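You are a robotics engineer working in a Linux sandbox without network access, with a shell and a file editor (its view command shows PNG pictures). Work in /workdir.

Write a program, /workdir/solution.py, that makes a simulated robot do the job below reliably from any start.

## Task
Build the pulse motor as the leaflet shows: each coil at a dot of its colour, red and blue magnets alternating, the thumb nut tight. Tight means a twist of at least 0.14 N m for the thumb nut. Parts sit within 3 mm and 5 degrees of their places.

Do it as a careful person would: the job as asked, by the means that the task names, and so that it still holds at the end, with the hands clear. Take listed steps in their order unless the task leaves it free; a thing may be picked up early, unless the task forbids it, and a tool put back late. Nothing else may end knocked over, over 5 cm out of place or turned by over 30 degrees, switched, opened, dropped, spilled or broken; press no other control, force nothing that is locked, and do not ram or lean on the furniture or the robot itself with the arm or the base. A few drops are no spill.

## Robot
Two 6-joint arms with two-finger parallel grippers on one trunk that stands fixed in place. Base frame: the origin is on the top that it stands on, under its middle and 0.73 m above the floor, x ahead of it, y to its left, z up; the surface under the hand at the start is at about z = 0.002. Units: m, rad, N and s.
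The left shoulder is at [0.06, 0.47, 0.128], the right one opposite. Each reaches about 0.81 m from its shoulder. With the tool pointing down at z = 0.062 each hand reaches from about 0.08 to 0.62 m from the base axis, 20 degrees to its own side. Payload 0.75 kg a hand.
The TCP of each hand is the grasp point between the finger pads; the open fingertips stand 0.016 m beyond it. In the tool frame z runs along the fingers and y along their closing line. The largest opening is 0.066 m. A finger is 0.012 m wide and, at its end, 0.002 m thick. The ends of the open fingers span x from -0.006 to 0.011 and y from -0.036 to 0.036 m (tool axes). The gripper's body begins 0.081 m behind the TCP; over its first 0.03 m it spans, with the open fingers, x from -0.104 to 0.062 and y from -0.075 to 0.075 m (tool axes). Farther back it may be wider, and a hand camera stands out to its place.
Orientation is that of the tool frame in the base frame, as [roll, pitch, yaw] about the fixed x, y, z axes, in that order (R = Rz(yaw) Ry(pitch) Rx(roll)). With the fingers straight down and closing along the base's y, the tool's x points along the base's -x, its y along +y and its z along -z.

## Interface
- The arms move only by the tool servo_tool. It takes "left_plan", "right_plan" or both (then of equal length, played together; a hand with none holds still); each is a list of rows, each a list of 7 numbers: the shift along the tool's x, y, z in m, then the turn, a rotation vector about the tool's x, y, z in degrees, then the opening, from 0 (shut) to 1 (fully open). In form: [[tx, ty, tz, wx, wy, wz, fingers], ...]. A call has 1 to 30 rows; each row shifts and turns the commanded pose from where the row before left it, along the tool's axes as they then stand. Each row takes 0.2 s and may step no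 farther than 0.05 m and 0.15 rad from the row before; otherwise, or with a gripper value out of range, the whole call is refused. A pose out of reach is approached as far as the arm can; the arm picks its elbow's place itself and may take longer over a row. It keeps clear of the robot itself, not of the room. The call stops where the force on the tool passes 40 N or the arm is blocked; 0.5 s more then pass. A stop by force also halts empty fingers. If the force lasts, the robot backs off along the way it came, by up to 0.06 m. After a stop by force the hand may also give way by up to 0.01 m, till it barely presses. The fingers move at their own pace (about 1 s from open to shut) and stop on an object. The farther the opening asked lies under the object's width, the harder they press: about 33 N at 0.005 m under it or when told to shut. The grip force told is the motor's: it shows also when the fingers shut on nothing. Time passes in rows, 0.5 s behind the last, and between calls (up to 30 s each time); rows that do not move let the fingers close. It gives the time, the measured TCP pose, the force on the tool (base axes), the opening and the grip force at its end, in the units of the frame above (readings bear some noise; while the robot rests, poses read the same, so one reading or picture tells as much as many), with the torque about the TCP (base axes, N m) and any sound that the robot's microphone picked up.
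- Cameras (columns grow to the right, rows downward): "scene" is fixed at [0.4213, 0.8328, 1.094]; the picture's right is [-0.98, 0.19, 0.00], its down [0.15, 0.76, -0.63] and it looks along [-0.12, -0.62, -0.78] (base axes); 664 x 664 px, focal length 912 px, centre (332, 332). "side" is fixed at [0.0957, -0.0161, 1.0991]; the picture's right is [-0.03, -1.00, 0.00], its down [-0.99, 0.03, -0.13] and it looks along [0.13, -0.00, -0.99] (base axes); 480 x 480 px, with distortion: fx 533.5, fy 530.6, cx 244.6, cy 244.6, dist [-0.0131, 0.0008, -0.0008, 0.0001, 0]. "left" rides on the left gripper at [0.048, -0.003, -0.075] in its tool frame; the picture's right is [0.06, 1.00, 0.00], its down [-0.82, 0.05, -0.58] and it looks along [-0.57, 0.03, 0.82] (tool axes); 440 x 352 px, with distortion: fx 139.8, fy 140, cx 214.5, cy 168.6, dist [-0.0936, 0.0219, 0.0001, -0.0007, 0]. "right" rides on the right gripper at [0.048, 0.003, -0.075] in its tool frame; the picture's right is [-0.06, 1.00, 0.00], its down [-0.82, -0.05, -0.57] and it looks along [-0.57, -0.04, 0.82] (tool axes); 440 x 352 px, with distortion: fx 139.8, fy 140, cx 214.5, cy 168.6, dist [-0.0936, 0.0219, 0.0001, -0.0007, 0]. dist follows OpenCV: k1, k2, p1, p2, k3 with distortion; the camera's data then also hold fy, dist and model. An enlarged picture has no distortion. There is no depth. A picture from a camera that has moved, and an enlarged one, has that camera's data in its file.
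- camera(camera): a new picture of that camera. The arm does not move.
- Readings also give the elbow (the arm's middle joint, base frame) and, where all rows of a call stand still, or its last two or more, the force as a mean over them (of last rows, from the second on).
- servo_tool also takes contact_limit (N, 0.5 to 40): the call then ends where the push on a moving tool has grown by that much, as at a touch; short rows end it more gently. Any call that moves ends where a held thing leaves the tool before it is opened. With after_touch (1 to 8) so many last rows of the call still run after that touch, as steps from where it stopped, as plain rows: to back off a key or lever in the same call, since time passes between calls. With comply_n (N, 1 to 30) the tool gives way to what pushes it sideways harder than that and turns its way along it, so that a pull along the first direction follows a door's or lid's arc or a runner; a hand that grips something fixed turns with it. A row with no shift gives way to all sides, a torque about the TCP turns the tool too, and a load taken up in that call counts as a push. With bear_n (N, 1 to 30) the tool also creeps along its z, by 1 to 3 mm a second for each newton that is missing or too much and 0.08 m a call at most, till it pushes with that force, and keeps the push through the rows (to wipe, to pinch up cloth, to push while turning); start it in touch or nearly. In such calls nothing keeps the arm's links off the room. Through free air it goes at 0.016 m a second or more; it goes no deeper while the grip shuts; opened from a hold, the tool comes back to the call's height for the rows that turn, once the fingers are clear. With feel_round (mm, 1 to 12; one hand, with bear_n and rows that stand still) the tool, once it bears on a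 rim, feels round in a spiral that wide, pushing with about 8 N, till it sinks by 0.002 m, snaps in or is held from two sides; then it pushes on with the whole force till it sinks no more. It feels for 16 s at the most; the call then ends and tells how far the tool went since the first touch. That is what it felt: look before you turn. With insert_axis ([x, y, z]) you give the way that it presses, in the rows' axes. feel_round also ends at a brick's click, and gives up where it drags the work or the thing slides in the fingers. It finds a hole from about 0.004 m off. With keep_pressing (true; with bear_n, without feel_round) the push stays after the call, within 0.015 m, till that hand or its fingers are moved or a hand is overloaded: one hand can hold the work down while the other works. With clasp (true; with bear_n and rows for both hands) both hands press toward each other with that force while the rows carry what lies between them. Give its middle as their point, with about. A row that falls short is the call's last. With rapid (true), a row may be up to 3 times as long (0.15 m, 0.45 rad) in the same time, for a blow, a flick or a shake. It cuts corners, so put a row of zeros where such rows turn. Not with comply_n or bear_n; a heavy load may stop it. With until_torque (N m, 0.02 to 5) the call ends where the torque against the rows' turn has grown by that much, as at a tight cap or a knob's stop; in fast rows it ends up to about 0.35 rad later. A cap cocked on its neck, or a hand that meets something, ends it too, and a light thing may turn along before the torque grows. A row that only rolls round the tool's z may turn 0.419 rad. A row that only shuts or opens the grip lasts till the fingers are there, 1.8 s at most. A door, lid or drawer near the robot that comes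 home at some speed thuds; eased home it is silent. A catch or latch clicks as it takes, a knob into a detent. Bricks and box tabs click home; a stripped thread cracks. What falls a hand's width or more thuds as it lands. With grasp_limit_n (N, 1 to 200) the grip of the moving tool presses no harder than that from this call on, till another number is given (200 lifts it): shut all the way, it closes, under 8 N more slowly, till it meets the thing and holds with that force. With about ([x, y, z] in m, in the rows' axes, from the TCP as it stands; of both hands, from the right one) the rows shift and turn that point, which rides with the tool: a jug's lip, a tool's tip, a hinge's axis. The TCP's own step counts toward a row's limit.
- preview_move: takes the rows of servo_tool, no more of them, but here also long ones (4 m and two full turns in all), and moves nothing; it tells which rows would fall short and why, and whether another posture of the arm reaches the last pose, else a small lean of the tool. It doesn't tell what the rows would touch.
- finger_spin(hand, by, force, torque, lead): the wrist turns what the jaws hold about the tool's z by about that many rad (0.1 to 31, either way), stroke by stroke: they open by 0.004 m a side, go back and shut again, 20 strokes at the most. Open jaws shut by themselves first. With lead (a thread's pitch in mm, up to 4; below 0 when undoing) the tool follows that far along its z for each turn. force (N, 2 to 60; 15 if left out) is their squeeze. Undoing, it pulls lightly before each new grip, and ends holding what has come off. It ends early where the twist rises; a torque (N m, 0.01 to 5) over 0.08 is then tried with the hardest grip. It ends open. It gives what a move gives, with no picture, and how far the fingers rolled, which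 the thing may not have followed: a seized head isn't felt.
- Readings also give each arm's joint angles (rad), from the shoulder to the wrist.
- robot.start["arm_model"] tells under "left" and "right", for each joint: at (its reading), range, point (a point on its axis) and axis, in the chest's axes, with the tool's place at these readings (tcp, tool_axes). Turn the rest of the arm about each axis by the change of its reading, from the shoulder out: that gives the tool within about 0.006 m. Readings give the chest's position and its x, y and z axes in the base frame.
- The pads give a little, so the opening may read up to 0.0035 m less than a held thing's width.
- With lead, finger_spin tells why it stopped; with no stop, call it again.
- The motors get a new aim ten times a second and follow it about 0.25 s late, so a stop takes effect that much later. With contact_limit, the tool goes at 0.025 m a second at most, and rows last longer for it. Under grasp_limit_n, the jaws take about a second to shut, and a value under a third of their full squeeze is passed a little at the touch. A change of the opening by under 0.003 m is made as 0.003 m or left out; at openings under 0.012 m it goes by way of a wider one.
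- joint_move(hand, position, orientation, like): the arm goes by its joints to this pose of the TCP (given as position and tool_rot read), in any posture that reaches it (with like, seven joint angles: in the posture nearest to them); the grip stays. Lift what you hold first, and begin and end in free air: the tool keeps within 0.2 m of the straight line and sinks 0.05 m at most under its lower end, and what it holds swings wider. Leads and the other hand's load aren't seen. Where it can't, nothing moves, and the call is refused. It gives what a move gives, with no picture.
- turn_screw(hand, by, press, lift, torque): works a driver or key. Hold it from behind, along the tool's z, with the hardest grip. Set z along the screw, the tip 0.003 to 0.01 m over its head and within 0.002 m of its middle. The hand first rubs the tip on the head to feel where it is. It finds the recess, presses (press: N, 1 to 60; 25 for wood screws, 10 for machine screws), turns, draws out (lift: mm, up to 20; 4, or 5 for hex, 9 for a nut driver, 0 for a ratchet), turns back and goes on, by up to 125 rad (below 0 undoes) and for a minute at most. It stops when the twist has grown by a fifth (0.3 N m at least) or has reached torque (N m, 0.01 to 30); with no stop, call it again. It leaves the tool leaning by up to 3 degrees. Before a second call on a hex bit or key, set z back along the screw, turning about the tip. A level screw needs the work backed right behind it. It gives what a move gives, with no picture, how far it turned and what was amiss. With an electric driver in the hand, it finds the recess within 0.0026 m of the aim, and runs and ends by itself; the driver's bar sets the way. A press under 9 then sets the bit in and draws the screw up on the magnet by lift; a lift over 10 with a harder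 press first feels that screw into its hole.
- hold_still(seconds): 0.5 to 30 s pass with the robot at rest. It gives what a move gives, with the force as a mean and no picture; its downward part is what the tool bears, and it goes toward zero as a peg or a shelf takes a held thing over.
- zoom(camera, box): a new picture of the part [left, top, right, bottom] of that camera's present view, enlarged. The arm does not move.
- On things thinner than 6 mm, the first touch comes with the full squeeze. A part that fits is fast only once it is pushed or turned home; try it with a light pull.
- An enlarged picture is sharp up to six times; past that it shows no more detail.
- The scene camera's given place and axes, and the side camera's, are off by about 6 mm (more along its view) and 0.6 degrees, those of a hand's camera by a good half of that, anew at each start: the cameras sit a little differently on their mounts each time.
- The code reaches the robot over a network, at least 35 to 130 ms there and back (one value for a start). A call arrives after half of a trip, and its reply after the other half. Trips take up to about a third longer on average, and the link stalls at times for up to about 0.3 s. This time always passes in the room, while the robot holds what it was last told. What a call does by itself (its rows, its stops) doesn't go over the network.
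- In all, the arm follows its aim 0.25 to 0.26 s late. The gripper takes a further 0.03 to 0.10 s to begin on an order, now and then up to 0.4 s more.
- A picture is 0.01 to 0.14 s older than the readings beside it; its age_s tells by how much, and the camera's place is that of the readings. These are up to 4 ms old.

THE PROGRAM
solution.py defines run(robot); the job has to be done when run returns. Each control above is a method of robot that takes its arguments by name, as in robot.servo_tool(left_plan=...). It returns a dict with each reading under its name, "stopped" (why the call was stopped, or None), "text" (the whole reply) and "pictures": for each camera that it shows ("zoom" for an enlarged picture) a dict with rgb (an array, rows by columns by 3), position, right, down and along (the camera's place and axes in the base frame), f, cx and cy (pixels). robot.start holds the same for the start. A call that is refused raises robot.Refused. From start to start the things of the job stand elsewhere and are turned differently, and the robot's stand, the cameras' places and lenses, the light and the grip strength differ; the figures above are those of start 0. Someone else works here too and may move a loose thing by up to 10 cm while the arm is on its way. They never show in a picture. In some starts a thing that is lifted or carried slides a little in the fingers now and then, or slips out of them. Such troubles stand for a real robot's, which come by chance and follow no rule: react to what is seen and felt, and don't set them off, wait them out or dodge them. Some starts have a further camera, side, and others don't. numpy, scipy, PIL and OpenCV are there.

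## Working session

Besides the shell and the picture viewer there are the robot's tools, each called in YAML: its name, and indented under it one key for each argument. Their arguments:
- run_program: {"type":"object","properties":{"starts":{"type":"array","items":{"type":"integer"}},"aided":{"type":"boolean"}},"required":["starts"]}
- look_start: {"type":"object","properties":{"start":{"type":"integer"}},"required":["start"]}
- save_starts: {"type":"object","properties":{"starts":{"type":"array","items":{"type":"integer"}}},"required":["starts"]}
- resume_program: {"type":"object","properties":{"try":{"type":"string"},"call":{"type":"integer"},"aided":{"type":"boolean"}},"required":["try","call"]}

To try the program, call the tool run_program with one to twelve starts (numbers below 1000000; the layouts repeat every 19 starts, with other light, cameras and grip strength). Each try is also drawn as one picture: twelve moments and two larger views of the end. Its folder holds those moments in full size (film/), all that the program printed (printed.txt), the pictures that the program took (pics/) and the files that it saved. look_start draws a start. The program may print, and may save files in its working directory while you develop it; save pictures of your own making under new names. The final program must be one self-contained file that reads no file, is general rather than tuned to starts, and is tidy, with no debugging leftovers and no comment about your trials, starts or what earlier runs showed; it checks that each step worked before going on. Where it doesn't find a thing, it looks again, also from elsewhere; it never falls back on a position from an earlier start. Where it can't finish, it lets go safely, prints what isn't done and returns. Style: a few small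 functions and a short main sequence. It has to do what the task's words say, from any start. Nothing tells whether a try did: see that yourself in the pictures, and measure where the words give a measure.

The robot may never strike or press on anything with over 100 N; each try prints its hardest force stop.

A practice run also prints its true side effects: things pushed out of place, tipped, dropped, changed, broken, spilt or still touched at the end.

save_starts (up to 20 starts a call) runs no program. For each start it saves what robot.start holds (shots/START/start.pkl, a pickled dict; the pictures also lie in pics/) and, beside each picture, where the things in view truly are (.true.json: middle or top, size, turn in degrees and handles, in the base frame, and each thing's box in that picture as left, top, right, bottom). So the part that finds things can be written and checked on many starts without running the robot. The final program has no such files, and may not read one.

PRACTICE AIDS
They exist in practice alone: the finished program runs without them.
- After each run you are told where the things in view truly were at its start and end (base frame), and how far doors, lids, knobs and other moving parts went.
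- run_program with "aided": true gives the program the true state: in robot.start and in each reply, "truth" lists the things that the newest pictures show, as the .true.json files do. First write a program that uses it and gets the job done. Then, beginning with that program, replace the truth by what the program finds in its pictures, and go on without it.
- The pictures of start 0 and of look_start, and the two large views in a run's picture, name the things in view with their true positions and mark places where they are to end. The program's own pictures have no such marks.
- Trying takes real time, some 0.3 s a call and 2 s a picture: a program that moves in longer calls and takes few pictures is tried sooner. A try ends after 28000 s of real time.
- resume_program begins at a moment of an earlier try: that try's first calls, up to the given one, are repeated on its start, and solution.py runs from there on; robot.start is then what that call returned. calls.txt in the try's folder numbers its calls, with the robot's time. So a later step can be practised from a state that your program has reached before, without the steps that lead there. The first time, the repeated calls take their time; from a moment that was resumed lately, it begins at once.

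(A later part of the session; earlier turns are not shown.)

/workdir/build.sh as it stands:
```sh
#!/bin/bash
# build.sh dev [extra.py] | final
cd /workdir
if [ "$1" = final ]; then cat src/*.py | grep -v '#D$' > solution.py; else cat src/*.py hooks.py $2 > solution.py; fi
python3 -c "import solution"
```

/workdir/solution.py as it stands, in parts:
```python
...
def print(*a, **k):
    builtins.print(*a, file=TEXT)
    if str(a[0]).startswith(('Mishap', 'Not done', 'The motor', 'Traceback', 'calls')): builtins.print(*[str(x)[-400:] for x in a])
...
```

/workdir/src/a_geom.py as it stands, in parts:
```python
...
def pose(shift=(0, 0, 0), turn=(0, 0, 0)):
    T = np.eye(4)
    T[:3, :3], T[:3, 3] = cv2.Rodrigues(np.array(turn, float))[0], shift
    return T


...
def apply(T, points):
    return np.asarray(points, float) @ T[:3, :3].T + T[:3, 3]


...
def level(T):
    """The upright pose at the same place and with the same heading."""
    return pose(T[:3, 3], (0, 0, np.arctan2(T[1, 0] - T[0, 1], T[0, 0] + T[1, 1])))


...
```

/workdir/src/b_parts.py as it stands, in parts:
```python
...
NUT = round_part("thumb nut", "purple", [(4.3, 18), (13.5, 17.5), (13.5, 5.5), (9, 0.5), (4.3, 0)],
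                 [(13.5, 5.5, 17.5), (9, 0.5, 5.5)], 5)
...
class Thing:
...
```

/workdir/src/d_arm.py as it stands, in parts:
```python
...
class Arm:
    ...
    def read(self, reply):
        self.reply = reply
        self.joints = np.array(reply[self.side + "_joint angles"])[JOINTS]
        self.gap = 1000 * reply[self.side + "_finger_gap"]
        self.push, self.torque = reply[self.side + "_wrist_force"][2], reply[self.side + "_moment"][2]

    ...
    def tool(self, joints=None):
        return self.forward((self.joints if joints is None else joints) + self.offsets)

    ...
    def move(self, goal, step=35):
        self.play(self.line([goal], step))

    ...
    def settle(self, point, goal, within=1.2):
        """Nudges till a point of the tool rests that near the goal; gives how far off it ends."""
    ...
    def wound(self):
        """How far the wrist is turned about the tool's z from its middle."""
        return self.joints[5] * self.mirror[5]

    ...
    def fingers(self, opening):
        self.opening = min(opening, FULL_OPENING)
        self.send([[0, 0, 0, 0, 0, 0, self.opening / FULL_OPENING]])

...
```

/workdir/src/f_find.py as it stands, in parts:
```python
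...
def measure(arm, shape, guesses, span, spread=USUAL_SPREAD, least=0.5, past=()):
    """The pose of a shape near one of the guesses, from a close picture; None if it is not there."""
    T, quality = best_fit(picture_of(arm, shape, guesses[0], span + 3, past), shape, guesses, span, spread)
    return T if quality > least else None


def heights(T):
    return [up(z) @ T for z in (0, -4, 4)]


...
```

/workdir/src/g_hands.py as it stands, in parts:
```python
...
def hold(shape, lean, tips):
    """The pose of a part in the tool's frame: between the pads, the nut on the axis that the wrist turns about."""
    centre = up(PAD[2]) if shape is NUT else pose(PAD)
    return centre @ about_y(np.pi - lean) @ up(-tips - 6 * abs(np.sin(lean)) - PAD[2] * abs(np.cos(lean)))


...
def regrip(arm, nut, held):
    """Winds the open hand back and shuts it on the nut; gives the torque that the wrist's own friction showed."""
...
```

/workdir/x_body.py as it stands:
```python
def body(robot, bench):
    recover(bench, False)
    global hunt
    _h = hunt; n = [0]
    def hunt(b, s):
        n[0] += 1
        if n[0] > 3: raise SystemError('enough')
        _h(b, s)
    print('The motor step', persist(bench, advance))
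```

```bash
cd /workdir && grep -n -B12 -A25 "do not get down" runs/022_start38/log.txt | head -90; ls runs/022_start30
```

```text
324-STATE t403 403 672.4
325-   [pic 140 rotor q 0.79 c 0.96]
326-  host [-0.4   0.98 -0.46 -0.29  0.1   0.16] [353.12 -10.99  43.35]
327-   [pic 142 thumb nut q 0.79 c 0.99]
328-  found thumb nut [202.66 -12.96  12.09] q 0.79 tilt 171 low 1.4 room 55.2 True True
329-   [pic 143 thumb nut q 0.81 c 0.84]
330-   [pic 143 thumb nut q 0.68 c 0.85]
331-  ends foot 0.81 top 0.68 colour 0.0 of 32.0
332-  ends [203.28 -11.82  11.89] [ 0.15 -0.   -0.99]
333-thumb nut cost 16.6 left lean 128 [  0.5    0.87   0.   205.62  -7.58  14.5 ] call 415
334-   [pic 144 thumb nut q 0.84 c 0.84]
335-  seen [ 1.53 -0.54 -0.27  0.56  0.54 -0.  ] [201.36 -13.34  20.72]
336:Mishap: the fingers do not get down beside the thumb nut.
337-   at call 429
338-STATE t430 430 722.9
339-   [pic 145 rotor q 0.85 c 1.00]
340-  host [ 0.86 -1.05  1.39  0.13 -0.27 -0.33] [352.89 -12.32  44.76]
341-   [pic 147 thumb nut q 0.79 c 1.00]
342-  found thumb nut [209.42 -18.9   13.68] q 0.79 tilt 179 low 4.8 room 47.7 True True
343-   [pic 148 thumb nut q 0.71 c 1.00]
344-   [pic 148 thumb nut q 0.78 c 0.99]
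345-  ends foot 0.71 top 0.78 colour 0.0 of 32.0
346-  ends [207.66 -16.83  12.04] [ 0.   -0.02 -1.  ]
347-   [pic 150 thumb nut q 0.80 c 1.00]
348-  found thumb nut [206.89 -18.94  10.46] q 0.80 tilt 179 low 1.5 room 50.2 True True
349-   [pic 151 thumb nut q 0.73 c 1.00]
350-   [pic 151 thumb nut q 0.73 c 1.00]
351-  ends foot 0.73 top 0.73 colour 0.0 of 32.0
352-  ends [207.76 -17.24  11.1 ] [ 0.01 -0.03 -1.  ]
353-thumb nut cost 16.4 left lean 128 [  0.5    0.87   0.   205.62  -7.58  14.5 ] call 447
354-   [pic 152 thumb nut q 0.77 c 1.00]
355-  seen [ 3.06  1.76 -2.74 -0.36 -1.52 -0.09] [206.55 -20.31  22.66]
356-  at [-0.45 -1.04 -0.2 ]
357-   [pic 153 thumb nut q 0.70 c 1.00]
358-  load [ 1.44 -0.52  0.51 -0.67 -0.98  0.84] 25.9
359-   [pic 154 thumb nut q 0.75 c 1.00]
360-  load [ 0.39 -0.15 -0.38  0.34  1.75 -0.45] 25.9
361-   sink [-1.18  0.57  3.74] [-2.3, 9.3, 6.2]
calls.txt
film
film.png
log.pkl
log.txt
pics
printed.txt
s0.pkl
s1.pkl
s10.pkl
s11.pkl
s12.pkl
s13.pkl
s14.pkl
s2.pkl
s3.pkl
s4.pkl
s5.pkl
s6.pkl
s7.pkl
s8.pkl
s9.pkl
solution.py
t228.pkl
t402.pkl
t407.pkl
t412.pkl
```

```bash
cd /workdir && for d in runs/01[3-9]_* runs/02*; do f=$d/log.txt; [ -f $f ] || f=$d/printed.txt; t=$(grep " twist" $f | awk '{print $2}' | tr '\n' ' '); [ -n "$t" ] && echo $d "|" $t "|" $(grep "  nut" $f | sed 's/.*friction//' | awk '{printf "%s ", $1}') "|" $(grep "  nut" $f | tail -1 | sed 's/.*gap//'); done
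```

```text
runs/013_start2 | [0. | 0.08 0.09 0.08 0.06 0.03 0.1 0.06 | 26.0 21.9 call 486
runs/013_start4 | [0. | 0.08 0.06 0.02 0.07 0.07 0.04 0.01 | 25.9 28.8 call 487
runs/013_start6 | [0. | 0.04 0.05 0.01 0.07 0.05 0.01 0.05 | 26.200000000000003 23.2 call 502
runs/014_start10 | 0.26 | 0.04 0.11 0.11 0.04 0.08 0.06 0.07 | 26.0 32.7 call 478
runs/014_start12 | 0.16 0.17 0.26 | 0.05 0.06 0.08 0.07 0.09 0.06 0.07 | 26.1 22.6 call 505
runs/014_start13 | 0.19 0.25 | 0.04 0.06 0.03 0.02 0.05 0.04 0.07 | 26.0 30.9 call 526
runs/014_start16 | 0.20 0.22 | 0.11 0.07 0.08 0.07 0.03 0.05 0.07 | 26.1 28.3 call 530
runs/014_start17 | 0.16 0.20 0.19 0.29 | 0.04 0.09 0.07 0.05 0.09 0.04 0.05 | 26.3 27.7 call 505
runs/014_start18 | 0.18 0.24 | 0.09 0.04 0.04 0.04 0.03 0.1 0.11 | 26.2 30.2 call 489
runs/014_start19 | 0.22 0.21 0.28 | 0.11 0.08 0.05 0.08 0.08 0.12 0.06 | 26.0 24.8 call 520
runs/014_start9 | 0.15 0.22 | 0.07 0.08 0.07 0.08 0.04 0.05 0.03 | 26.0 26.3 call 513
runs/015_start4 | 0.22 0.24 | 0.09 0.08 0.1 0.07 0.08 0.08 0.06 | 25.9 28.6 call 641
runs/016_start0 | 0.17 0.20 0.21 0.27 | 0.07 0.08 0.07 0.08 0.04 0.03 0.09 | 26.2 33.0 call 747
runs/016_start2 | 0.18 0.08 0.13 0.17 0.18 0.15 0.12 0.15 | 0.07 0.06 0.07 0.07 0.06 0.04 0.06 | 26.2 22.1 call 599
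runs/016_start4 | 0.12 0.16 0.23 | 0.09 0.11 0.07 0.09 0.06 0.07 0.1 | 25.6 29.6 call 654
runs/016_start7 | 0.23 | 0.09 0.09 0.06 0.08 0.1 0.04 0.07 | 25.8 32.5 call 821
runs/016_start8 | 0.22 0.25 | 0.05 0.09 0.09 0.08 0.08 0.04 0.09 | 25.6 32.3 call 666
runs/020_start20 | 0.21 0.18 0.10 0.25 | 0.09 0.08 0.04 0.06 0.07 0.05 0.06 | 26.1 24.2 call 719
runs/020_start23 | 0.16 0.14 0.23 | 0.05 0.11 0.07 0.07 0.07 0.05 0.06 | 25.8 32.3 call 654
runs/020_start26 | 0.24 | 0.04 0.07 0.07 0.07 0.04 0.08 0.09 | 25.9 33.1 call 634
runs/020_start28 | 0.25 | 0.06 0.07 0.06 0.09 0.07 0.05 0.05 | 26.2 22.1 call 785
runs/020_start29 | 0.22 | 0.06 0.04 0.07 0.07 0.07 0.02 0.06 | 25.7 32.6 call 537
runs/020_start31 | 0.20 0.22 0.24 | 0.06 0.08 0.06 0.09 0.07 0.08 0.06 | 26.1 23.8 call 622
runs/020_start34 | 0.22 | 0.08 0.09 0.08 0.09 0.08 0.08 0.06 0.07 | 26.0 32.9 call 592
runs/021_start24 | 0.18 0.21 0.20 0.26 | 0.09 0.07 0.07 0.08 0.07 0.06 0.06 | 26.0 32.7 call 516
runs/021_start26 | 0.24 | 0.1 0.08 0.07 0.08 0.04 0.03 0.05 0.07 0.07 | 25.9 33.3 call 555
runs/021_start27 | 0.22 0.20 0.28 | 0.07 0.06 0.09 0.08 0.07 0.03 0.09 | 25.9 32.9 call 525
runs/021_start30 | 0.27 | 0.07 0.08 0.0 0.08 0.06 0.05 0.07 | 26.2 23.8 call 566
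runs/021_start32 | 0.17 0.23 | 0.09 0.04 0.07 0.04 0.09 0.06 0.03 | 26.2 25.3 call 604
runs/021_start33 | 0.24 | 0.05 0.04 0.06 0.04 0.05 0.07 0.1 | 25.6 27.9 call 566
runs/021_start35 | 0.09 0.11 0.14 0.20 0.09 0.20 0.16 0.09 | 0.08 0.07 0.04 0.09 0.09 0.1 0.04 | 26.0 20.9 call 613
runs/021_start36 | 0.22 0.22 0.10 0.24 | 0.08 0.08 0.05 0.01 0.04 0.05 0.05 | 26.0 33.0 call 589
runs/021_start37 | 0.16 0.15 0.18 0.21 0.20 0.23 | 0.06 0.09 0.07 0.08 0.08 0.06 0.09 | 26.2 20.9 call 524
runs/022_start22 | 0.25 | 0.09 0.1 0.09 0.12 0.05 0.08 0.1 | 25.9 32.7 call 497
runs/022_start30 | 0.18 0.22 | 0.09 0.07 0.04 0.1 0.05 0.03 0.08 | 25.8 23.3 call 575
runs/022_start35 | 0.08 0.16 0.20 0.16 0.14 0.12 0.17 0.15 | 0.05 0.07 0.09 0.1 0.06 0.07 0.07 | 26.2 20.6 call 553
runs/022_start38 | 0.27 | 0.03 0.1 0.08 0.07 0.07 0.04 0.03 | 25.7 33.1 call 620
runs/022_start39 | 0.26 | 0.08 0.08 0.07 0.08 0.1 0.08 0.08 | 26.1 32.4 call 532
runs/022_start40 | 0.25 | 0.11 0.03 0.04 0.09 0.05 0.08 0.09 | 26.0 33.7 call 515
runs/022_start41 | 0.26 | 0.06 0.09 0.06 0.07 0.08 0.09 0.04 | 25.7 33.6 call 486
runs/022_start42 | 0.20 0.23 | 0.09 0.07 0.09 0.08 0.05 0.1 0.07 | 25.9 32.7 call 538
runs/022_start44 | 0.26 | 0.1 0.03 0.03 0.04 0.03 0.04 0.04 | 26.0 31.9 call 540
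runs/022_start47 | 0.21 0.24 | 0.04 0.05 0.08 0.06 0.06 0.05 0.08 | 25.7 33.1 call 546
```

```bash
cd /workdir && cat x_nut.py | head -60; cat x_press.py; cat mkres.py; tail -40 runs/022_start35/log.txt; tail -30 runs/022_start35/calls.txt | cut -c1-200
```

```text
def roll(arm, to, step=0.4, **options):
    if arm.aim is None: arm.reset_aim()
    turn = (to - arm.inverse(arm.aim)[5] - arm.offsets[5]) * arm.mirror[5]
    count = 1 + int(abs(turn) / step)
    arm.aim = arm.aim @ about_z(turn); arm.way[5] = np.sign(turn * arm.mirror[5])
    arm.read(arm.robot.servo_tool(**{arm.side + '_plan': [[0, 0, 0, 0, 0, float(np.degrees(turn) / count), arm.opening / FULL_OPENING]] * count}, **options))
    if arm.reply['stopped']: arm.aim = None
    return arm.reply['stopped']
def body(robot, bench):
    seat = SEATS[-1]
    arm = fetch(bench, seat)
    sight(bench, arm)
    end = 2.85 * arm.mirror[5]
    def st(tag):
        r = arm.reply
        print(tag, robot.n, 't', r['t'], 'tcp', arm.tool()[:3, 3] - goal[:3, 3], 'tilt %.1f' % (180 - np.degrees(tilt(arm.tool()))), 'q6', arm.joints[5], 'gap', arm.gap, 'F', r[arm.side + '_wrist_force'], 'M', r[arm.side + '_moment'])
    goal = hover(bench, arm, seat.pose(bench), seat.mouth + 14)
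    roll(arm, -end); st('back')
    goal = pose(goal[:3, 3]) @ pose(turn=twist(level(arm.tool() @ arm.load.pose))[3:])
    check_load(arm)
    print('load', arm.load.pose[:3, 3])
    grasp = goal @ inv(arm.load.pose)
    arm.move(up(seat.mouth + 3) @ grasp, 3); st('over')
    save_state(bench, robot, 'over')
    sink(arm, goal, 8.6); st('sunk')
    for k in range(10):
        stop = roll(arm, end, until_torque=0.08); st('stroke')
        if stop:
            save_state(bench, robot, 'snug')
            for j in range(8):
                arm.read(robot.servo_tool(**{arm.side + '_plan': [[0, 0, 0, 0, 0, 2, 0]] * 2 + [[0] * 7] * 3})); st('  more')
        arm.fingers(37); arm.load = None; st('open')
        roll(arm, -end); st('back')
        T = measure(arm, NUT, [up(z) @ goal for z in (8, 6, 4, 2, 0)], 4, least=0.3)
        print('nut', None if T is None else (T[:3, 3] - goal[:3, 3], np.degrees(tilt(T))))
        for t in getattr(robot, 'truth', []):
            if any(w in str(t.get('name')) for w in ('thumb', 'base', 'rotor')): print('    ', {k: v for k, v in t.items() if k not in ('box', 'size')})
        if stop: break
        arm.settle(hold(NUT, 0)[:3, 3], T[:3, 3], 1.2, 1.3); st('settled')
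        arm.fingers(0); st('shut')
    arm.move(up(40) @ arm.tool(), 12)

# ---- stroke experiment (practice only)
_roll = Arm.roll; RNG = np.random.default_rng()
def roll(self, angle, step=0.4, **options):
    if 'until_torque' not in options: return _roll(self, angle, step, **options)
    def state(): return list(np.r_[self.tool()[:3, 3], np.degrees(self.tool()[:2, 2]), self.reply[self.side + '_wrist_force']].round(2))
    def base():
        self.robot.zoom(camera=self.side, box=[100, 60, 340, 250])
        return [[1000 * t['centre'][0], 1000 * t['centre'][1], t['yaw']] for t in self.robot.__dict__.get('truth', []) if t['name'] == 'stator base']
    press = float(RNG.choice([0, 3, 6])); b0, s0, way = base(), state(), list(self.way)
    if press: self.nudge(PAD, apply(self.tool(), PAD) - (0, 0, press))
    b1, s1, w = base(), state(), self.wound()
    result = _roll(self, angle, step, **options)
    print('STROKE', [[float(x) for x in np.ravel(v)] for v in ([press, step, result, self.wound() - w], b0, b1, base(), s0, s1, state(), way, self.shoulder)])
    return result
Arm.roll = roll
import sys,base64
# mkres.py body.py state.pkl ... -> x_res.py (the state is chosen by the arms' joints)
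d=[base64.b64encode(open(f,'rb').read()).decode() for f in sys.argv[2:]]
open('x_res.py','w').write("import base64\nSTATES=[base64.b64decode(x) for x in %r]\n"%d+open(sys.argv[1]).read()+"""
def pick(r): return min(STATES,key=lambda s:sum(norm(a['joints']-np.array(r.start[a['side']+'_joint angles'])[JOINTS]) for a in pickle.loads(s)[0]))
def run(robot): dev_run(robot, lambda r: body(r, load_state(r, pick(r))))
""")
  placed [ 0.36  0.2  -0.74 -0.19  0.63 -0.  ] tilt 0.2
  sits [0.7  0.85 8.22]
   [pic 156 thumb nut q 0.91 c 1.00]
  seen [-0.14  0.41 -0.6   0.26 -0.28  0.02] [376.63 -28.03  88.58]
  at [0.67 0.24 0.25]
   [pic 157 thumb nut q 0.92 c 1.00]
  grip off [-0.39  0.49  0.92] []
  nut [1.24 0.16 7.85] tilt 0.4 friction 0.05 gap 26.0 21.1 call 477
   [pic 158 thumb nut q 0.84 c 1.00]
  grip off [-0.65 -0.12 -0.89] []
  nut [0.95 0.22 6.32] tilt 0.7 friction 0.07 gap 26.0 20.6 call 489
   [pic 159 thumb nut q 0.90 c 1.00]
  grip off [ 0.61 -0.34 -0.71] []
  nut [1.24 0.9  5.88] tilt 1.1 friction 0.09 gap 26.2 21.1 call 498
   [pic 160 thumb nut q 0.86 c 1.00]
  grip off [0.06 0.31 1.04] []
  nut [0.77 1.29 4.21] tilt 0.6 friction 0.1 gap 26.0 20.9 call 507
   [pic 161 thumb nut q 0.92 c 1.00]
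  grip off [-0.41  0.56  0.67] []
  nut [1.   1.3  3.05] tilt 0.3 friction 0.06 gap 26.2 20.7 call 518
   [pic 162 thumb nut q 0.92 c 1.00]
  grip off [ 0.84 -1.61 -2.15] []
  nut [1.02 1.67 2.08] tilt 1.0 friction 0.07 gap 26.2 21.2 call 538
   <540 servo_tool stopped in row 10 (right hand): the torque grew by the amount asked; the commanded pose is now the measured one>
   [pic 163 thumb nut q 0.92 c 1.00]
  grip off [ 0.11 -0.22 -0.67] []
  nut [1.21 1.45 1.03] tilt 0.3 friction 0.07 gap 26.2 20.6 call 553
  twist 0.08
  twist 0.16
  twist 0.20
  twist 0.16
  twist 0.14
  twist 0.12
  twist 0.17
  twist 0.15
   [pic 164 thumb nut q 0.88 c 1.00]
  placed [-0.74 -0.08  0.1   0.19 -0.51  0.  ] tilt 0.3
STATE s14 564 903.9
The motor is built.
calls 569 pics 165 sim t 917.0 real 1559 in calls 1190
540 877.4 s servo_tool
541 878.4 s servo_tool
542 881.5 s servo_tool
543 881.6 s zoom
544 882.7 s joint_move
545 883.6 s servo_tool
546 884.4 s servo_tool
547 885.3 s servo_tool
548 886.0 s servo_tool
549 886.8 s servo_tool
550 887.6 s servo_tool
551 888.9 s servo_tool
552 889.9 s servo_tool
553 890.7 s servo_tool
554 892.0 s servo_tool
555 893.4 s servo_tool
556 894.8 s servo_tool
557 896.1 s servo_tool
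558 897.5 s servo_tool
559 898.8 s servo_tool
560 900.2 s servo_tool
561 901.5 s servo_tool
562 902.5 s servo_tool
563 903.9 s servo_tool
564 903.9 s zoom
565 905.1 s servo_tool
566 905.8 s servo_tool
567 906.8 s servo_tool
568 913.4 s servo_tool
569 917.0 s servo_tool
```

```bash
cd /workdir && cp solution.py keep/solution_dev022.py && cat > x_tw.py <<'EOF'
import numpy as np
def run(robot):
    side = 'right'
    def go(rows, **o):
        r = robot.servo_tool(**{side + '_plan': rows}, **o); return r
    def show(tag, r):
        tr = [(t['name'][:5], round(t.get('yaw', 0), 1), round(1000 * t['centre'][2], 2)) for t in r.get('truth', []) or [] if t['name'].startswith(('thumb', 'stator'))]
        print(tag, 'q6 %.3f' % r[side + '_joint angles'][6], 'M', r[side + '_moment'][2], 'F', r[side + '_wrist_force'], 'g', r[side + '_grasp_force'], r[side + '_finger_gap'], 'z %.1f' % (1000 * r[side + '_position'][2]), (r['stopped'] or '')[:30], tr)
    def roll(a, step, f, rest=0, **o):
        n = 1 + int(abs(a) / step)
        return go([[0, 0, 0, 0, 0, float(np.degrees(a) / n), f]] * n + [[0, 0, 0, 0, 0, 0, f]] * rest, **o)
    r = robot.start; show('start', r); q0 = r[side + '_joint angles'][6]
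    z = robot.zoom(camera=side, box=[100, 60, 340, 250]); print([t for t in z.get('truth', []) if t['name'].startswith('thumb')])
    for lim in (0.12, 0.14, 0.16, 0.18, 0.20, 0.22, 0.25):
        r = roll(0.55, 0.03, 0, until_torque=lim); show('lim %.2f' % lim, r)
        print('    ', [robot.hold_still(seconds=0.5)[side + '_moment'][2] for _ in range(6)])
        r = go([[0, 0, 0, 0, 0, 0, 0.55]])
        r = roll(-abs(r[side + '_joint angles'][6] - q0) - 0.05, 0.3, 0.55)
        r = roll(0.05, 0.3, 0.55); 
        print('    free', [robot.hold_still(seconds=0.5)[side + '_moment'][2] for _ in range(6)])
        r = go([[0] * 7]); show('shut', r)
    z = robot.zoom(camera=side, box=[100, 60, 340, 250]); print([t for t in z.get('truth', []) if t['name'].startswith('thumb')])
    for tq in (0.14, 0.2, 0.3):
        r = robot.finger_spin(hand=side, by=0.6, force=60, torque=tq); show('spin', r); print(r['text'][:400])
        z = robot.zoom(camera=side, box=[100, 60, 340, 250]); print([(t['name'], t['yaw']) for t in z.get('truth', []) if t['name'].startswith(('thumb', 'stator'))])
EOF
cp x_tw.py solution.py
```

```text
(no output)
```

resume_program:
  try: "022_start35"
  call: 553
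  aided: true

```text
start 35: the program ran to its end; ended at 1047 s after 127 calls; force stops 0; side effects: pm nut is still touched; picture: runs/023_start35/film.png
truly, at the start (base frame, m): stator base middle [0.369, -0.024, 0.047], turned -93.0 degrees; yellow stator coil middle [0.233, 0.134, 0.013], turned -4.0 degrees; green stator coil middle [0.271, 0.229, 0.013], turned 156.0 degrees; white stator coil middle [0.465, 0.138, 0.013], turned -76.0 degrees; yellow stator coil middle [0.364, 0.281, 0.013], turned -141.0 degrees; green stator coil middle [0.156, 0.163, 0.011], turned 158.0 degrees; white stator coil middle [0.334, 0.181, 0.013], turned 154.0 degrees; brass spacer middle [0.141, 0.04, 0.013], turned -169.0 degrees; magnet rotor middle [0.406, -0.242, 0.016], turned -2.0 degrees; red magnet plug middle [0.246, -0.074, 0.014], turned 66.0 degrees; blue magnet plug middle [0.177, -0.037, 0.012], turned 133.0 degrees; red magnet plug middle [0.303, -0.163, 0.014], turned 179.0 degrees; blue magnet plug middle [0.255, -0.196, 0.014], turned 54.0 degrees; thrust collar middle [0.578, 0.251, 0.005], turned 152.0 degrees; thumb nut middle [0.455, 0.201, 0.011], turned 151.0 degrees; terminal nut middle [0.335, 0.38, 0.011], turned -90.0 degrees
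truly, at the end (base frame, m): stator base middle [0.365, -0.031, 0.047], turned -101.0 degrees; yellow stator coil middle [0.363, -0.08, 0.029], turned 4.0 degrees; green stator coil middle [0.337, -0.002, 0.029], turned -163.0 degrees; white stator coil middle [0.327, -0.048, 0.029], turned -67.0 degrees; yellow stator coil middle [0.382, 0.014, 0.029], turned 48.0 degrees; green stator coil middle [0.409, -0.064, 0.029], turned -173.0 degrees; white stator coil middle [0.418, -0.017, 0.029], turned -87.0 degrees; brass spacer middle [0.373, -0.033, 0.031], turned 165.0 degrees; magnet rotor middle [0.373, -0.032, 0.058], turned -82.0 degrees; red magnet plug middle [0.325, -0.038, 0.059], turned 34.0 degrees; blue magnet plug middle [0.366, 0.016, 0.059], turned 118.0 degrees; red magnet plug middle [0.42, -0.025, 0.059], turned -174.0 degrees; blue magnet plug middle [0.379, -0.08, 0.059], turned -87.0 degrees; thrust collar middle [0.373, -0.033, 0.077], turned 136.0 degrees; thumb nut middle [0.373, -0.032, 0.091], turned -124.0 degrees; bleed resistor middle [0.363, 0.448, 0.013], turned -95.0 degrees
  [('stato', -101.0, 47.0), ('thumb', -124.0, 91.0)]
     [0.08, 0.06, 0.04, 0.06, 0.07, 0.08]
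    free [0.06, 0.03, 0.08, 0.05, 0.06, 0.05]
shut q6 -2.861 M 0.05 F [-3.1, -1.2, -1.8] g 16.1 0.0 z 108.8  [('stato', -101.0, 47.0), ('thumb', -124.0, 91.0)]
lim 0.25 q6 -2.316 M 0.06 F [1.4, 1.5, -0.2] g 16.3 0.0 z 107.2  [('stato', -101.0, 47.0), ('thumb', -124.0, 91.0)]
     [0.08, 0.05, 0.07, 0.03, 0.04, 0.04]
    free [0.07, 0.06, 0.07, 0.06, 0.04, 0.07]
shut q6 -2.861 M 0.01 F [-1.5, -1.4, -2.3] g 16.0 0.0 z 108.5  [('stato', -101.0, 47.0), ('thumb', -124.0, 91.0)]
[{'name': 'thumb nut', 'centre': [0.373, -0.032, 0.091], 'size': [0.027, 0.027, 0.018], 'yaw': -124.0, 'tilt': 0, 'foot_top_z': [0.082, 0.1]}]
spin q6 -2.861 M -0.01 F [-0.3, -1.8, -2.4] g 16.3 0.0 z 108.5 the jaws are shut, and hold no [('stato', -101.0, 47.0), ('thumb', -124.0, 91.0)]
t: 1042.6
left_position: [0.3403, 0.4353, 0.1542]
left_tool_rot: [3.101, 0.002, 3.101]
left_wrist_force: [-0.4, 1.0, -0.6]
left_mean force: [-0.07, 0.0, 0.16]
left_moment: [0.02, 0.04, -0.01]
left_finger_gap: 0.0412
left_grasp_force: 0.1
left_joint angles: [0.152, -0.216, 0.0, 2.058, -0.04, 1.304, 0.12]
left_elbow: [0.0539, 0.471, 0.434]
right_position: [0.3893, -0.0232, 0.1085]
right_tool_rot: [-
[('stator base', -101.0), ('thumb nut', -124.0)]
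spin q6 -2.861 M 0.03 F [-1.6, -0.5, -0.7] g 16.4 0.0 z 108.6 the jaws are shut, and hold no [('stato', -101.0, 47.0), ('thumb', -124.0, 91.0)]
t: 1044.7
left_position: [0.3403, 0.4353, 0.1542]
left_tool_rot: [3.101, 0.002, 3.101]
left_wrist_force: [-0.1, 0.7, -0.4]
left_mean force: [0.03, 0.1, 0.03]
left_moment: [-0.01, 0.0, -0.04]
left_finger_gap: 0.0412
left_grasp_force: 0.1
left_joint angles: [0.152, -0.216, 0.0, 2.058, -0.04, 1.304, 0.12]
left_elbow: [0.0539, 0.471, 0.434]
right_position: [0.3894, -0.0233, 0.1086]
right_tool_rot: [-3
[('stator base', -101.0), ('thumb nut', -124.0)]
spin q6 -2.861 M -0.01 F [-0.9, -0.7, -1.8] g 16.6 0.0 z 108.6 the jaws are shut, and hold no [('stato', -101.0, 47.0), ('thumb', -124.0, 91.0)]
t: 1046.8
left_position: [0.3403, 0.4353, 0.1542]
left_tool_rot: [3.101, 0.002, 3.101]
left_wrist_force: [0.2, -0.4, 0.2]
left_mean force: [0.05, -0.17, -0.06]
left_moment: [-0.01, -0.02, 0.03]
left_finger_gap: 0.0412
left_grasp_force: 0.2
left_joint angles: [0.152, -0.216, 0.0, 2.058, -0.04, 1.304, 0.12]
left_elbow: [0.0539, 0.471, 0.434]
right_position: [0.3894, -0.0234, 0.1086]
right_tool_rot: 
[('stator base', -101.0), ('thumb nut', -124.0)]
```

```bash
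cd /workdir && ./build.sh final; head -40 runs/023_start35/printed.txt | cut -c1-220
```

```text
start q6 -2.864 M 0.03 F [-1.2, -0.4, 4.7] g 20.8 0.0262 z 104.8  [('stato', -94.0, 47.0), ('thumb', -109.0, 91.0)]
[{'name': 'thumb nut', 'centre': [0.376, -0.023, 0.091], 'size': [0.027, 0.027, 0.018], 'yaw': -109.0, 'tilt': 0, 'foot_top_z': [0.082, 0.1]}]
lim 0.12 q6 -2.710 M -0.08 F [0.7, 1.7, 1.5] g 21.4 0.026 z 104.6 stopped in row 7 (right hand): [('stato', -94.0, 47.0), ('thumb', -109.0, 91.0)]
     [-0.1, -0.09, -0.13, -0.09, -0.08, -0.12]
    free [0.08, 0.09, 0.11, 0.09, 0.09, 0.06]
shut q6 -2.871 M 0.09 F [3.0, 3.2, 2.0] g 21.5 0.0258 z 104.9  [('stato', -94.0, 47.0), ('thumb', -109.0, 91.0)]
lim 0.14 q6 -2.384 M -0.01 F [-0.7, -1.4, 0.4] g 21.0 0.0248 z 104.7 stopped in row 18 (right hand) [('stato', -96.0, 47.0), ('thumb', -119.0, 91.0)]
     [0.03, -0.03, 0.02, 0.0, 0.0, -0.04]
    free [0.05, 0.07, 0.06, 0.04, 0.0, 0.05]
shut q6 -2.871 M 0.06 F [0.8, 0.7, -0.3] g 20.9 0.0252 z 105.6  [('stato', -96.0, 47.0), ('thumb', -119.0, 91.0)]
lim 0.16 q6 -2.686 M -0.15 F [-5.6, -7.4, -0.2] g 21.2 0.0244 z 105.5 stopped in row 8 (right hand): [('stato', -97.0, 47.0), ('thumb', -121.0, 91.0)]
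     [-0.12, -0.16, -0.18, -0.13, -0.14, -0.11]
    free [0.07, 0.04, 0.07, 0.06, 0.07, 0.09]
shut q6 -2.871 M 0.05 F [-3.2, -2.7, 0.1] g 21.0 0.0241 z 105.9  [('stato', -97.0, 47.0), ('thumb', -121.0, 91.0)]
lim 0.18 q6 -2.508 M 0.02 F [-0.3, 0.2, -1.8] g 15.5 0.0 z 107.1 stopped in row 13 (right hand) [('stato', -101.0, 47.0), ('thumb', -124.0, 91.0)]
     [-0.01, 0.0, -0.01, -0.01, 0.03, 0.04]
    free [0.05, 0.03, 0.07, 0.04, 0.04, 0.09]
shut q6 -2.871 M -0.05 F [4.0, 7.5, -1.1] g 16.7 0.0 z 106.7  [('stato', -101.0, 47.0), ('thumb', -124.0, 91.0)]
lim 0.20 q6 -2.325 M 0.09 F [-1.2, -2.9, -0.4] g 16.7 0.0 z 110.5  [('stato', -101.0, 47.0), ('thumb', -124.0, 91.0)]
     [0.03, 0.08, 0.1, 0.06, 0.1, 0.04]
    free [0.08, 0.09, 0.07, 0.08, 0.07, 0.1]
shut q6 -2.864 M 0.04 F [-0.4, -0.1, -0.5] g 16.6 0.0 z 108.1  [('stato', -101.0, 47.0), ('thumb', -124.0, 91.0)]
lim 0.22 q6 -2.323 M 0.07 F [-1.2, -1.5, 0.0] g 16.1 0.0 z 109.7  [('stato', -101.0, 47.0), ('thumb', -124.0, 91.0)]
     [0.08, 0.06, 0.04, 0.06, 0.07, 0.08]
    free [0.06, 0.03, 0.08, 0.05, 0.06, 0.05]
shut q6 -2.861 M 0.05 F [-3.1, -1.2, -1.8] g 16.1 0.0 z 108.8  [('stato', -101.0, 47.0), ('thumb', -124.0, 91.0)]
lim 0.25 q6 -2.316 M 0.06 F [1.4, 1.5, -0.2] g 16.3 0.0 z 107.2  [('stato', -101.0, 47.0), ('thumb', -124.0, 91.0)]
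     [0.08, 0.05, 0.07, 0.03, 0.04, 0.04]
    free [0.07, 0.06, 0.07, 0.06, 0.04, 0.07]
shut q6 -2.861 M 0.01 F [-1.5, -1.4, -2.3] g 16.0 0.0 z 108.5  [('stato', -101.0, 47.0), ('thumb', -124.0, 91.0)]
[{'name': 'thumb nut', 'centre': [0.373, -0.032, 0.091], 'size': [0.027, 0.027, 0.018], 'yaw': -124.0, 'tilt': 0, 'foot_top_z': [0.082, 0.1]}]
spin q6 -2.861 M -0.01 F [-0.3, -1.8, -2.4] g 16.3 0.0 z 108.5 the jaws are shut, and hold no [('stato', -101.0, 47.0), ('thumb', -124.0, 91.0)]
t: 1042.6
left_position: [0.3403, 0.4353, 0.1542]
left_tool_rot: [3.101, 0.002, 3.101]
left_wrist_force: [-0.4, 1.0, -0.6]
left_mean force: [-0.07, 0.0, 0.16]
left_moment: [0.02, 0.04, -0.01]
left_finger_gap: 0.0412
left_grasp_force: 0.1
```

```bash
cd /workdir && cat > x_twlib.py <<'EOF'
def setup(robot, bench, side):
    for a in bench.arms: a.read(robot.start); a.aim = None; a.load = None
    arm = [a for a in bench.arms if a.side == side][0]; arm.opening = 0
    bench.out = [arm]; bench.loose = []
    held = hold(NUT, 0, 5)
    nut = Thing(NUT, level(arm.tool() @ held))
    def show(tag, n=8):
        M = [robot.hold_still(seconds=0.5) for _ in range(n)]
        tr = {t['name'][:6]: t for t in robot.zoom(camera=side, box=[100, 60, 340, 250])['truth'] if t['name'] in ('thumb nut', 'stator base')}
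        builtins.print(tag, 'q6 %.1f' % np.degrees(arm.wound()), 'M0 %.2f' % arm.torque, 'M %.3f' % np.mean([r[side + '_moment'][2] for r in M]), 'F', np.mean([r[side + '_wrist_force'] for r in M], axis=0).round(), 'g', M[-1][side + '_grasp_force'], 'gap %.1f' % arm.gap, 'z %.1f' % arm.tool()[2, 3], 'base', tr['stator']['yaw'], 'nut', tr['stator']['yaw'] - tr['thumb ']['yaw'])
    return arm, nut, held, show
EOF
cat x_twlib.py > x_body.py; cat >> x_body.py <<'EOF'
def body(robot, bench):
    arm, nut, held, show = setup(robot, bench, 'right')
    show('start')
    for i in range(8):
        arm.roll(0.05); show('step', 4)
    arm.roll(0.5, 0.03); show('slow')
    arm.roll(0.5, 0.1); show('medium')
    arm.roll(0.79, 0.4); show('fast')
    arm.roll(0.79, 0.4); show('fast')
    for tips in (0, -5):
        regrip(arm, nut, hold(NUT, 0, tips)); show('regrip %d' % tips)
        for i in range(3):
            arm.roll(0.1); show('step', 4)
        arm.roll(0.5, 0.1); show('medium')
        arm.roll(0.79, 0.4); show('fast')
    arm.fingers(45)
EOF
python3 mkres.py x_body.py runs/022_start35/s13.pkl && ./build.sh dev x_res.py
```

```text
(no output)
```

resume_program:
  try: "022_start35"
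  call: 553
  aided: true

```text
start 35: the program ran to its end; ended at 960 s after 68 calls; force stops 0; side effects: pulse motor does not stay where it was left; picture: runs/024_start35/film.png
truly, at the start (base frame, m): stator base middle [0.369, -0.024, 0.047], turned -93.0 degrees; yellow stator coil middle [0.233, 0.134, 0.013], turned -4.0 degrees; green stator coil middle [0.271, 0.229, 0.013], turned 156.0 degrees; white stator coil middle [0.465, 0.138, 0.013], turned -76.0 degrees; yellow stator coil middle [0.364, 0.281, 0.013], turned -141.0 degrees; green stator coil middle [0.156, 0.163, 0.011], turned 158.0 degrees; white stator coil middle [0.334, 0.181, 0.013], turned 154.0 degrees; brass spacer middle [0.141, 0.04, 0.013], turned -169.0 degrees; magnet rotor middle [0.406, -0.242, 0.016], turned -2.0 degrees; red magnet plug middle [0.246, -0.074, 0.014], turned 66.0 degrees; blue magnet plug middle [0.177, -0.037, 0.012], turned 133.0 degrees; red magnet plug middle [0.303, -0.163, 0.014], turned 179.0 degrees; blue magnet plug middle [0.255, -0.196, 0.014], turned 54.0 degrees; thrust collar middle [0.578, 0.251, 0.005], turned 152.0 degrees; thumb nut middle [0.455, 0.201, 0.011], turned 151.0 degrees; terminal nut middle [0.335, 0.38, 0.011], turned -90.0 degrees
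truly, at the end (base frame, m): stator base middle [0.369, -0.023, 0.047], turned -94.0 degrees; yellow stator coil middle [0.374, -0.071, 0.029], turned 12.0 degrees; green stator coil middle [0.336, 0.004, 0.029], turned -155.0 degrees; white stator coil middle [0.334, -0.044, 0.029], turned -60.0 degrees; yellow stator coil middle [0.379, 0.025, 0.029], turned 55.0 degrees; green stator coil middle [0.416, -0.049, 0.029], turned -166.0 degrees; white stator coil middle [0.419, -0.002, 0.029], turned -80.0 degrees; brass spacer middle [0.377, -0.024, 0.031], turned 173.0 degrees; magnet rotor middle [0.376, -0.023, 0.058], turned -75.0 degrees; red magnet plug middle [0.33, -0.035, 0.059], turned 41.0 degrees; blue magnet plug middle [0.363, 0.024, 0.059], turned 125.0 degrees; red magnet plug middle [0.423, -0.01, 0.059], turned -166.0 degrees; blue magnet plug middle [0.389, -0.069, 0.059], turned -80.0 degrees; thrust collar middle [0.376, -0.023, 0.077], turned 143.0 degrees; thumb nut middle [0.377, -0.023, 0.091], turned -117.0 degrees; bleed resistor middle [0.363, 0.448, 0.013], turned -95.0 degrees
start q6 -164.1 M0 0.03 M 0.019 F [-2. -2.  4.] g 20.7 gap 26.2 z 102.2 base -94.0 nut 15.0
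step q6 -161.5 M0 0.17 M 0.027 F [-5. -7.  1.] g 20.9 gap 26.2 z 102.2 base -94.0 nut 15.0
step q6 -158.9 M0 0.23 M 0.185 F [-5. -7.  1.] g 21.5 gap 26.0 z 101.8 base -94.0 nut 15.0
step q6 -156.1 M0 0.24 M 0.140 F [-2. -3.  2.] g 20.7 gap 26.0 z 102.1 base -94.0 nut 15.0
step q6 -153.1 M0 0.22 M 0.122 F [-1. -1.  3.] g 21.1 gap 25.8 z 102.1 base -94.0 nut 15.0
step q6 -150.2 M0 0.22 M 0.112 F [-1. -2.  4.] g 20.8 gap 26.0 z 101.0 base -94.0 nut 15.0
step q6 -147.3 M0 0.22 M 0.128 F [-1. -2.  3.] g 20.4 gap 26.0 z 101.0 base -94.0 nut 15.0
step q6 -144.8 M0 0.21 M 0.138 F [-1. -1.  4.] g 21.0 gap 26.0 z 101.0 base -94.0 nut 15.0
step q6 -141.8 M0 0.25 M 0.170 F [-0. -1.  4.] g 21.0 gap 26.0 z 101.0 base -94.0 nut 15.0
slow q6 -113.4 M0 0.31 M 0.233 F [3. 2. 5.] g 20.8 gap 24.6 z 101.1 base -94.0 nut 22.0
   + [[0, 0, 0, 0, 0, 0, opening]] * 3, **options)
                     ^^^^^^^^^^^^^^^^^^^^^^^^^^^^^^^^^^^^^^^^^^^^^^^
  File "solution.py", line 524, in send
    raise Trouble(f"the {self.side} arm stopped: {self.reply['stopped'] or 'out of reach'}")
<run_path>.Trouble: the right arm stopped: stopped in row 8 (right hand): the held thing left the tool; the commanded pose is now the measured one

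calls 68 pics 0 sim t 960.0 real 162 in calls 162
```

```bash
cd /workdir && cat > x_twlib.py <<'EOF'
def setup(robot, bench, side):
    for a in bench.arms: a.read(robot.start); a.aim = None; a.load = None
    arm = [a for a in bench.arms if a.side == side][0]; arm.opening = 0
    bench.out = [arm]; bench.loose = []
    nut = Thing(NUT, level(arm.tool() @ hold(NUT, 0, 5)))
    def angle():
        tr = {t['name'][:6]: t for t in robot.zoom(camera=side, box=[100, 60, 340, 250])['truth'] if t['name'] in ('thumb nut', 'stator base')}
        angle.base = tr['stator']['yaw']
        return int((tr['stator']['yaw'] - tr['thumb ']['yaw'] + 180) % 360 - 180)
    def st(): return '%d:%.2f' % (angle(), arm.torque)
    def off(): return 'gap %.1f off %s base %d' % (arm.gap, (apply(inv(arm.tool()), nut.pose[:3, 3])).round(1), angle.base)
    def undo(a=0.6):
        arm.fingers(41); arm.roll(-2 - arm.wound())
        held = hold(NUT, 0, 5)
        nut.pose = measure(arm, NUT, heights(level(nut.pose)), 6)
        g = level(arm.tool() @ held); g[:3, 3] = nut.pose[:3, 3]; arm.move(g @ inv(held)); arm.settle(held[:3, 3], nut.pose[:3, 3], 0.7)
        arm.fingers(0); out = [st()]
        for i in range(int(a / 0.1)): arm.roll(-0.1); out.append(st())
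        builtins.print('undo', *out, off())
    return arm, nut, st, off, undo
EOF
cat x_twlib.py > x_body.py; cat >> x_body.py <<'EOF'
def body(robot, bench):
    arm, nut, st, off, undo = setup(robot, bench, 'right')
    for tips in (5, -3, -7):
        undo()
        regrip(arm, nut, hold(NUT, 0, tips)); out = [st(), off()]
        for i in range(13):
            arm.roll(0.06); out.append(st())
        builtins.print('tips', tips, *out, off())
    undo()
    regrip(arm, nut, hold(NUT, 0, -3)); out = [st(), off()]
    arm.roll(0.79, 0.4); builtins.print('fast', *out, st(), off())
    undo()
    regrip(arm, nut, hold(NUT, 0, -3)); out = [st(), off()]
    arm.read(robot.finger_spin(hand='right', by=1.0, force=60, torque=0.2)); arm.aim = None
    builtins.print('spin', *out, st(), off(), [l for l in arm.reply['text'].split('\n') if not l.startswith(('left', 'right', 'chest'))])
    arm.fingers(45)
EOF
python3 mkres.py x_body.py runs/022_start35/s13.pkl && ./build.sh dev x_res.py
```

```text
(no output)
```

resume_program:
  try: "022_start35"
  call: 553
  aided: true

```text
start 35: the program ran to its end; ended at 1082 s after 236 calls; force stops 0; side effects: none; picture: runs/025_start35/film.png
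truly, at the start (base frame, m): stator base middle [0.369, -0.024, 0.047], turned -93.0 degrees; yellow stator coil middle [0.233, 0.134, 0.013], turned -4.0 degrees; green stator coil middle [0.271, 0.229, 0.013], turned 156.0 degrees; white stator coil middle [0.465, 0.138, 0.013], turned -76.0 degrees; yellow stator coil middle [0.364, 0.281, 0.013], turned -141.0 degrees; green stator coil middle [0.156, 0.163, 0.011], turned 158.0 degrees; white stator coil middle [0.334, 0.181, 0.013], turned 154.0 degrees; brass spacer middle [0.141, 0.04, 0.013], turned -169.0 degrees; magnet rotor middle [0.406, -0.242, 0.016], turned -2.0 degrees; red magnet plug middle [0.246, -0.074, 0.014], turned 66.0 degrees; blue magnet plug middle [0.177, -0.037, 0.012], turned 133.0 degrees; red magnet plug middle [0.303, -0.163, 0.014], turned 179.0 degrees; blue magnet plug middle [0.255, -0.196, 0.014], turned 54.0 degrees; thrust collar middle [0.578, 0.251, 0.005], turned 152.0 degrees; thumb nut middle [0.455, 0.201, 0.011], turned 151.0 degrees; terminal nut middle [0.335, 0.38, 0.011], turned -90.0 degrees
truly, at the end (base frame, m): stator base middle [0.363, -0.027, 0.047], turned -90.0 degrees; yellow stator coil middle [0.37, -0.076, 0.029], turned 15.0 degrees; green stator coil middle [0.328, -0.003, 0.029], turned -152.0 degrees; white stator coil middle [0.328, -0.051, 0.029], turned -56.0 degrees; yellow stator coil middle [0.37, 0.021, 0.029], turned 58.0 degrees; green stator coil middle [0.411, -0.052, 0.029], turned -162.0 degrees; white stator coil middle [0.412, -0.004, 0.029], turned -76.0 degrees; brass spacer middle [0.37, -0.028, 0.031], turned 176.0 degrees; magnet rotor middle [0.37, -0.027, 0.058], turned -71.0 degrees; red magnet plug middle [0.325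, -0.042, 0.059], turned 45.0 degrees; blue magnet plug middle [0.354, 0.018, 0.059], turned 129.0 degrees; red magnet plug middle [0.415, -0.011, 0.059], turned -163.0 degrees; blue magnet plug middle [0.385, -0.073, 0.059], turned -76.0 degrees; thrust collar middle [0.37, -0.027, 0.077], turned 147.0 degrees; thumb nut middle [0.37, -0.027, 0.091], turned -111.0 degrees; bleed resistor middle [0.363, 0.448, 0.013], turned -95.0 degrees
undo 15:0.07 15:-0.21 15:-0.25 15:-0.29 10:-0.23 4:-0.18 gap 26.0 off [-1.4  0.7 21.5] base -94
tips 5 4:0.05 gap 26.0 off [ 0.1  0.  21.7] base -94 7:0.15 8:0.17 9:0.16 9:0.20 9:0.21 12:0.22 14:0.23 14:0.15 14:0.23 14:0.13 14:0.29 14:0.22 15:0.28 gap 24.8 off [-6.5 -0.6 20.9] base -94
undo 15:0.08 15:-0.12 15:-0.20 13:-0.25 9:-0.23 4:-0.08 gap 26.0 off [ 2.7 -0.4 21. ] base -92
tips -3 4:-0.02 gap 25.8 off [ 1.   0.3 13.6] base -92 7:0.16 9:0.17 11:0.20 13:0.26 15:0.26 15:0.27 17:0.34 18:0.32 18:0.27 18:0.29 18:0.11 18:0.24 19:0.28 gap 25.0 off [-5.6 -0.5 13.2] base -92
undo 18:-0.07 18:-0.22 18:-0.21 18:-0.26 18:-0.21 18:-0.25 gap 25.8 off [ 0.5  0.  21.3] base -89
tips -7 18:0.06 gap 23.9 off [ 0.  -0.5  9. ] base -89 21:0.30 24:0.29 24:0.33 24:0.30 24:0.37 24:0.27 24:0.43 24:0.36 24:0.32 24:0.30 24:0.28 24:0.34 24:0.34 gap 23.3 off [-4.  -0.6  7.6] base -89
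undo 24:-0.11 22:-0.23 22:-0.21 22:-0.23 22:-0.10 22:-0.19 gap 26.0 off [-2.9 -0.4 20.9] base -89
fast 22:-0.01 gap 26.0 off [-0.   0.3 13.8] base -89 24:0.20 gap 25.2 off [-4.6 -1.5 12.4] base -90
undo 24:-0.01 24:-0.22 24:-0.19 24:-0.19 24:-0.16 24:-0.26 gap 26.0 off [ 2.1 -1.  21. ] base -90
spin 24:-0.04 gap 26.2 off [ 1.1  0.2 12.8] base -90 21:-0.07 gap 40.7 off [-0.3 -0.8 11.7] base -90 ['t: 1081.6', 'fingers rolled: 0.0', 'strokes: 2', 'stopped: the twist at the wrist rose to the torque asked for']
calls 236 pics 10 sim t 1082.4 real 371 in calls 367
```

```bash
cd /workdir && sed -i 's/        held = hold(NUT, 0, 5)/        held = hold(NUT, 0, -7)/' x_twlib.py && cat x_twlib.py > x_body.py; cat >> x_body.py <<'EOF'
def body(robot, bench):
    arm, nut, st, off, undo = setup(robot, bench, 'right')
    for tips in (-7, -5, -3, 0, 3, -6, -8, -4, -7):
      try:
        undo(0.7)
        regrip(arm, nut, hold(NUT, 0, tips)); out = [st(), off()]
        if tips == -7: robot.zoom(camera='right', box=[160, 120, 280, 220])
        for i in range(10):
            arm.roll(0.08); out.append(st())
        builtins.print('tips', tips, *out, off())
      except Trouble as t: builtins.print(t)
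    arm.fingers(45)
EOF
python3 mkres.py x_body.py runs/022_start35/s13.pkl && ./build.sh dev x_res.py
```

```text
(no output)
```

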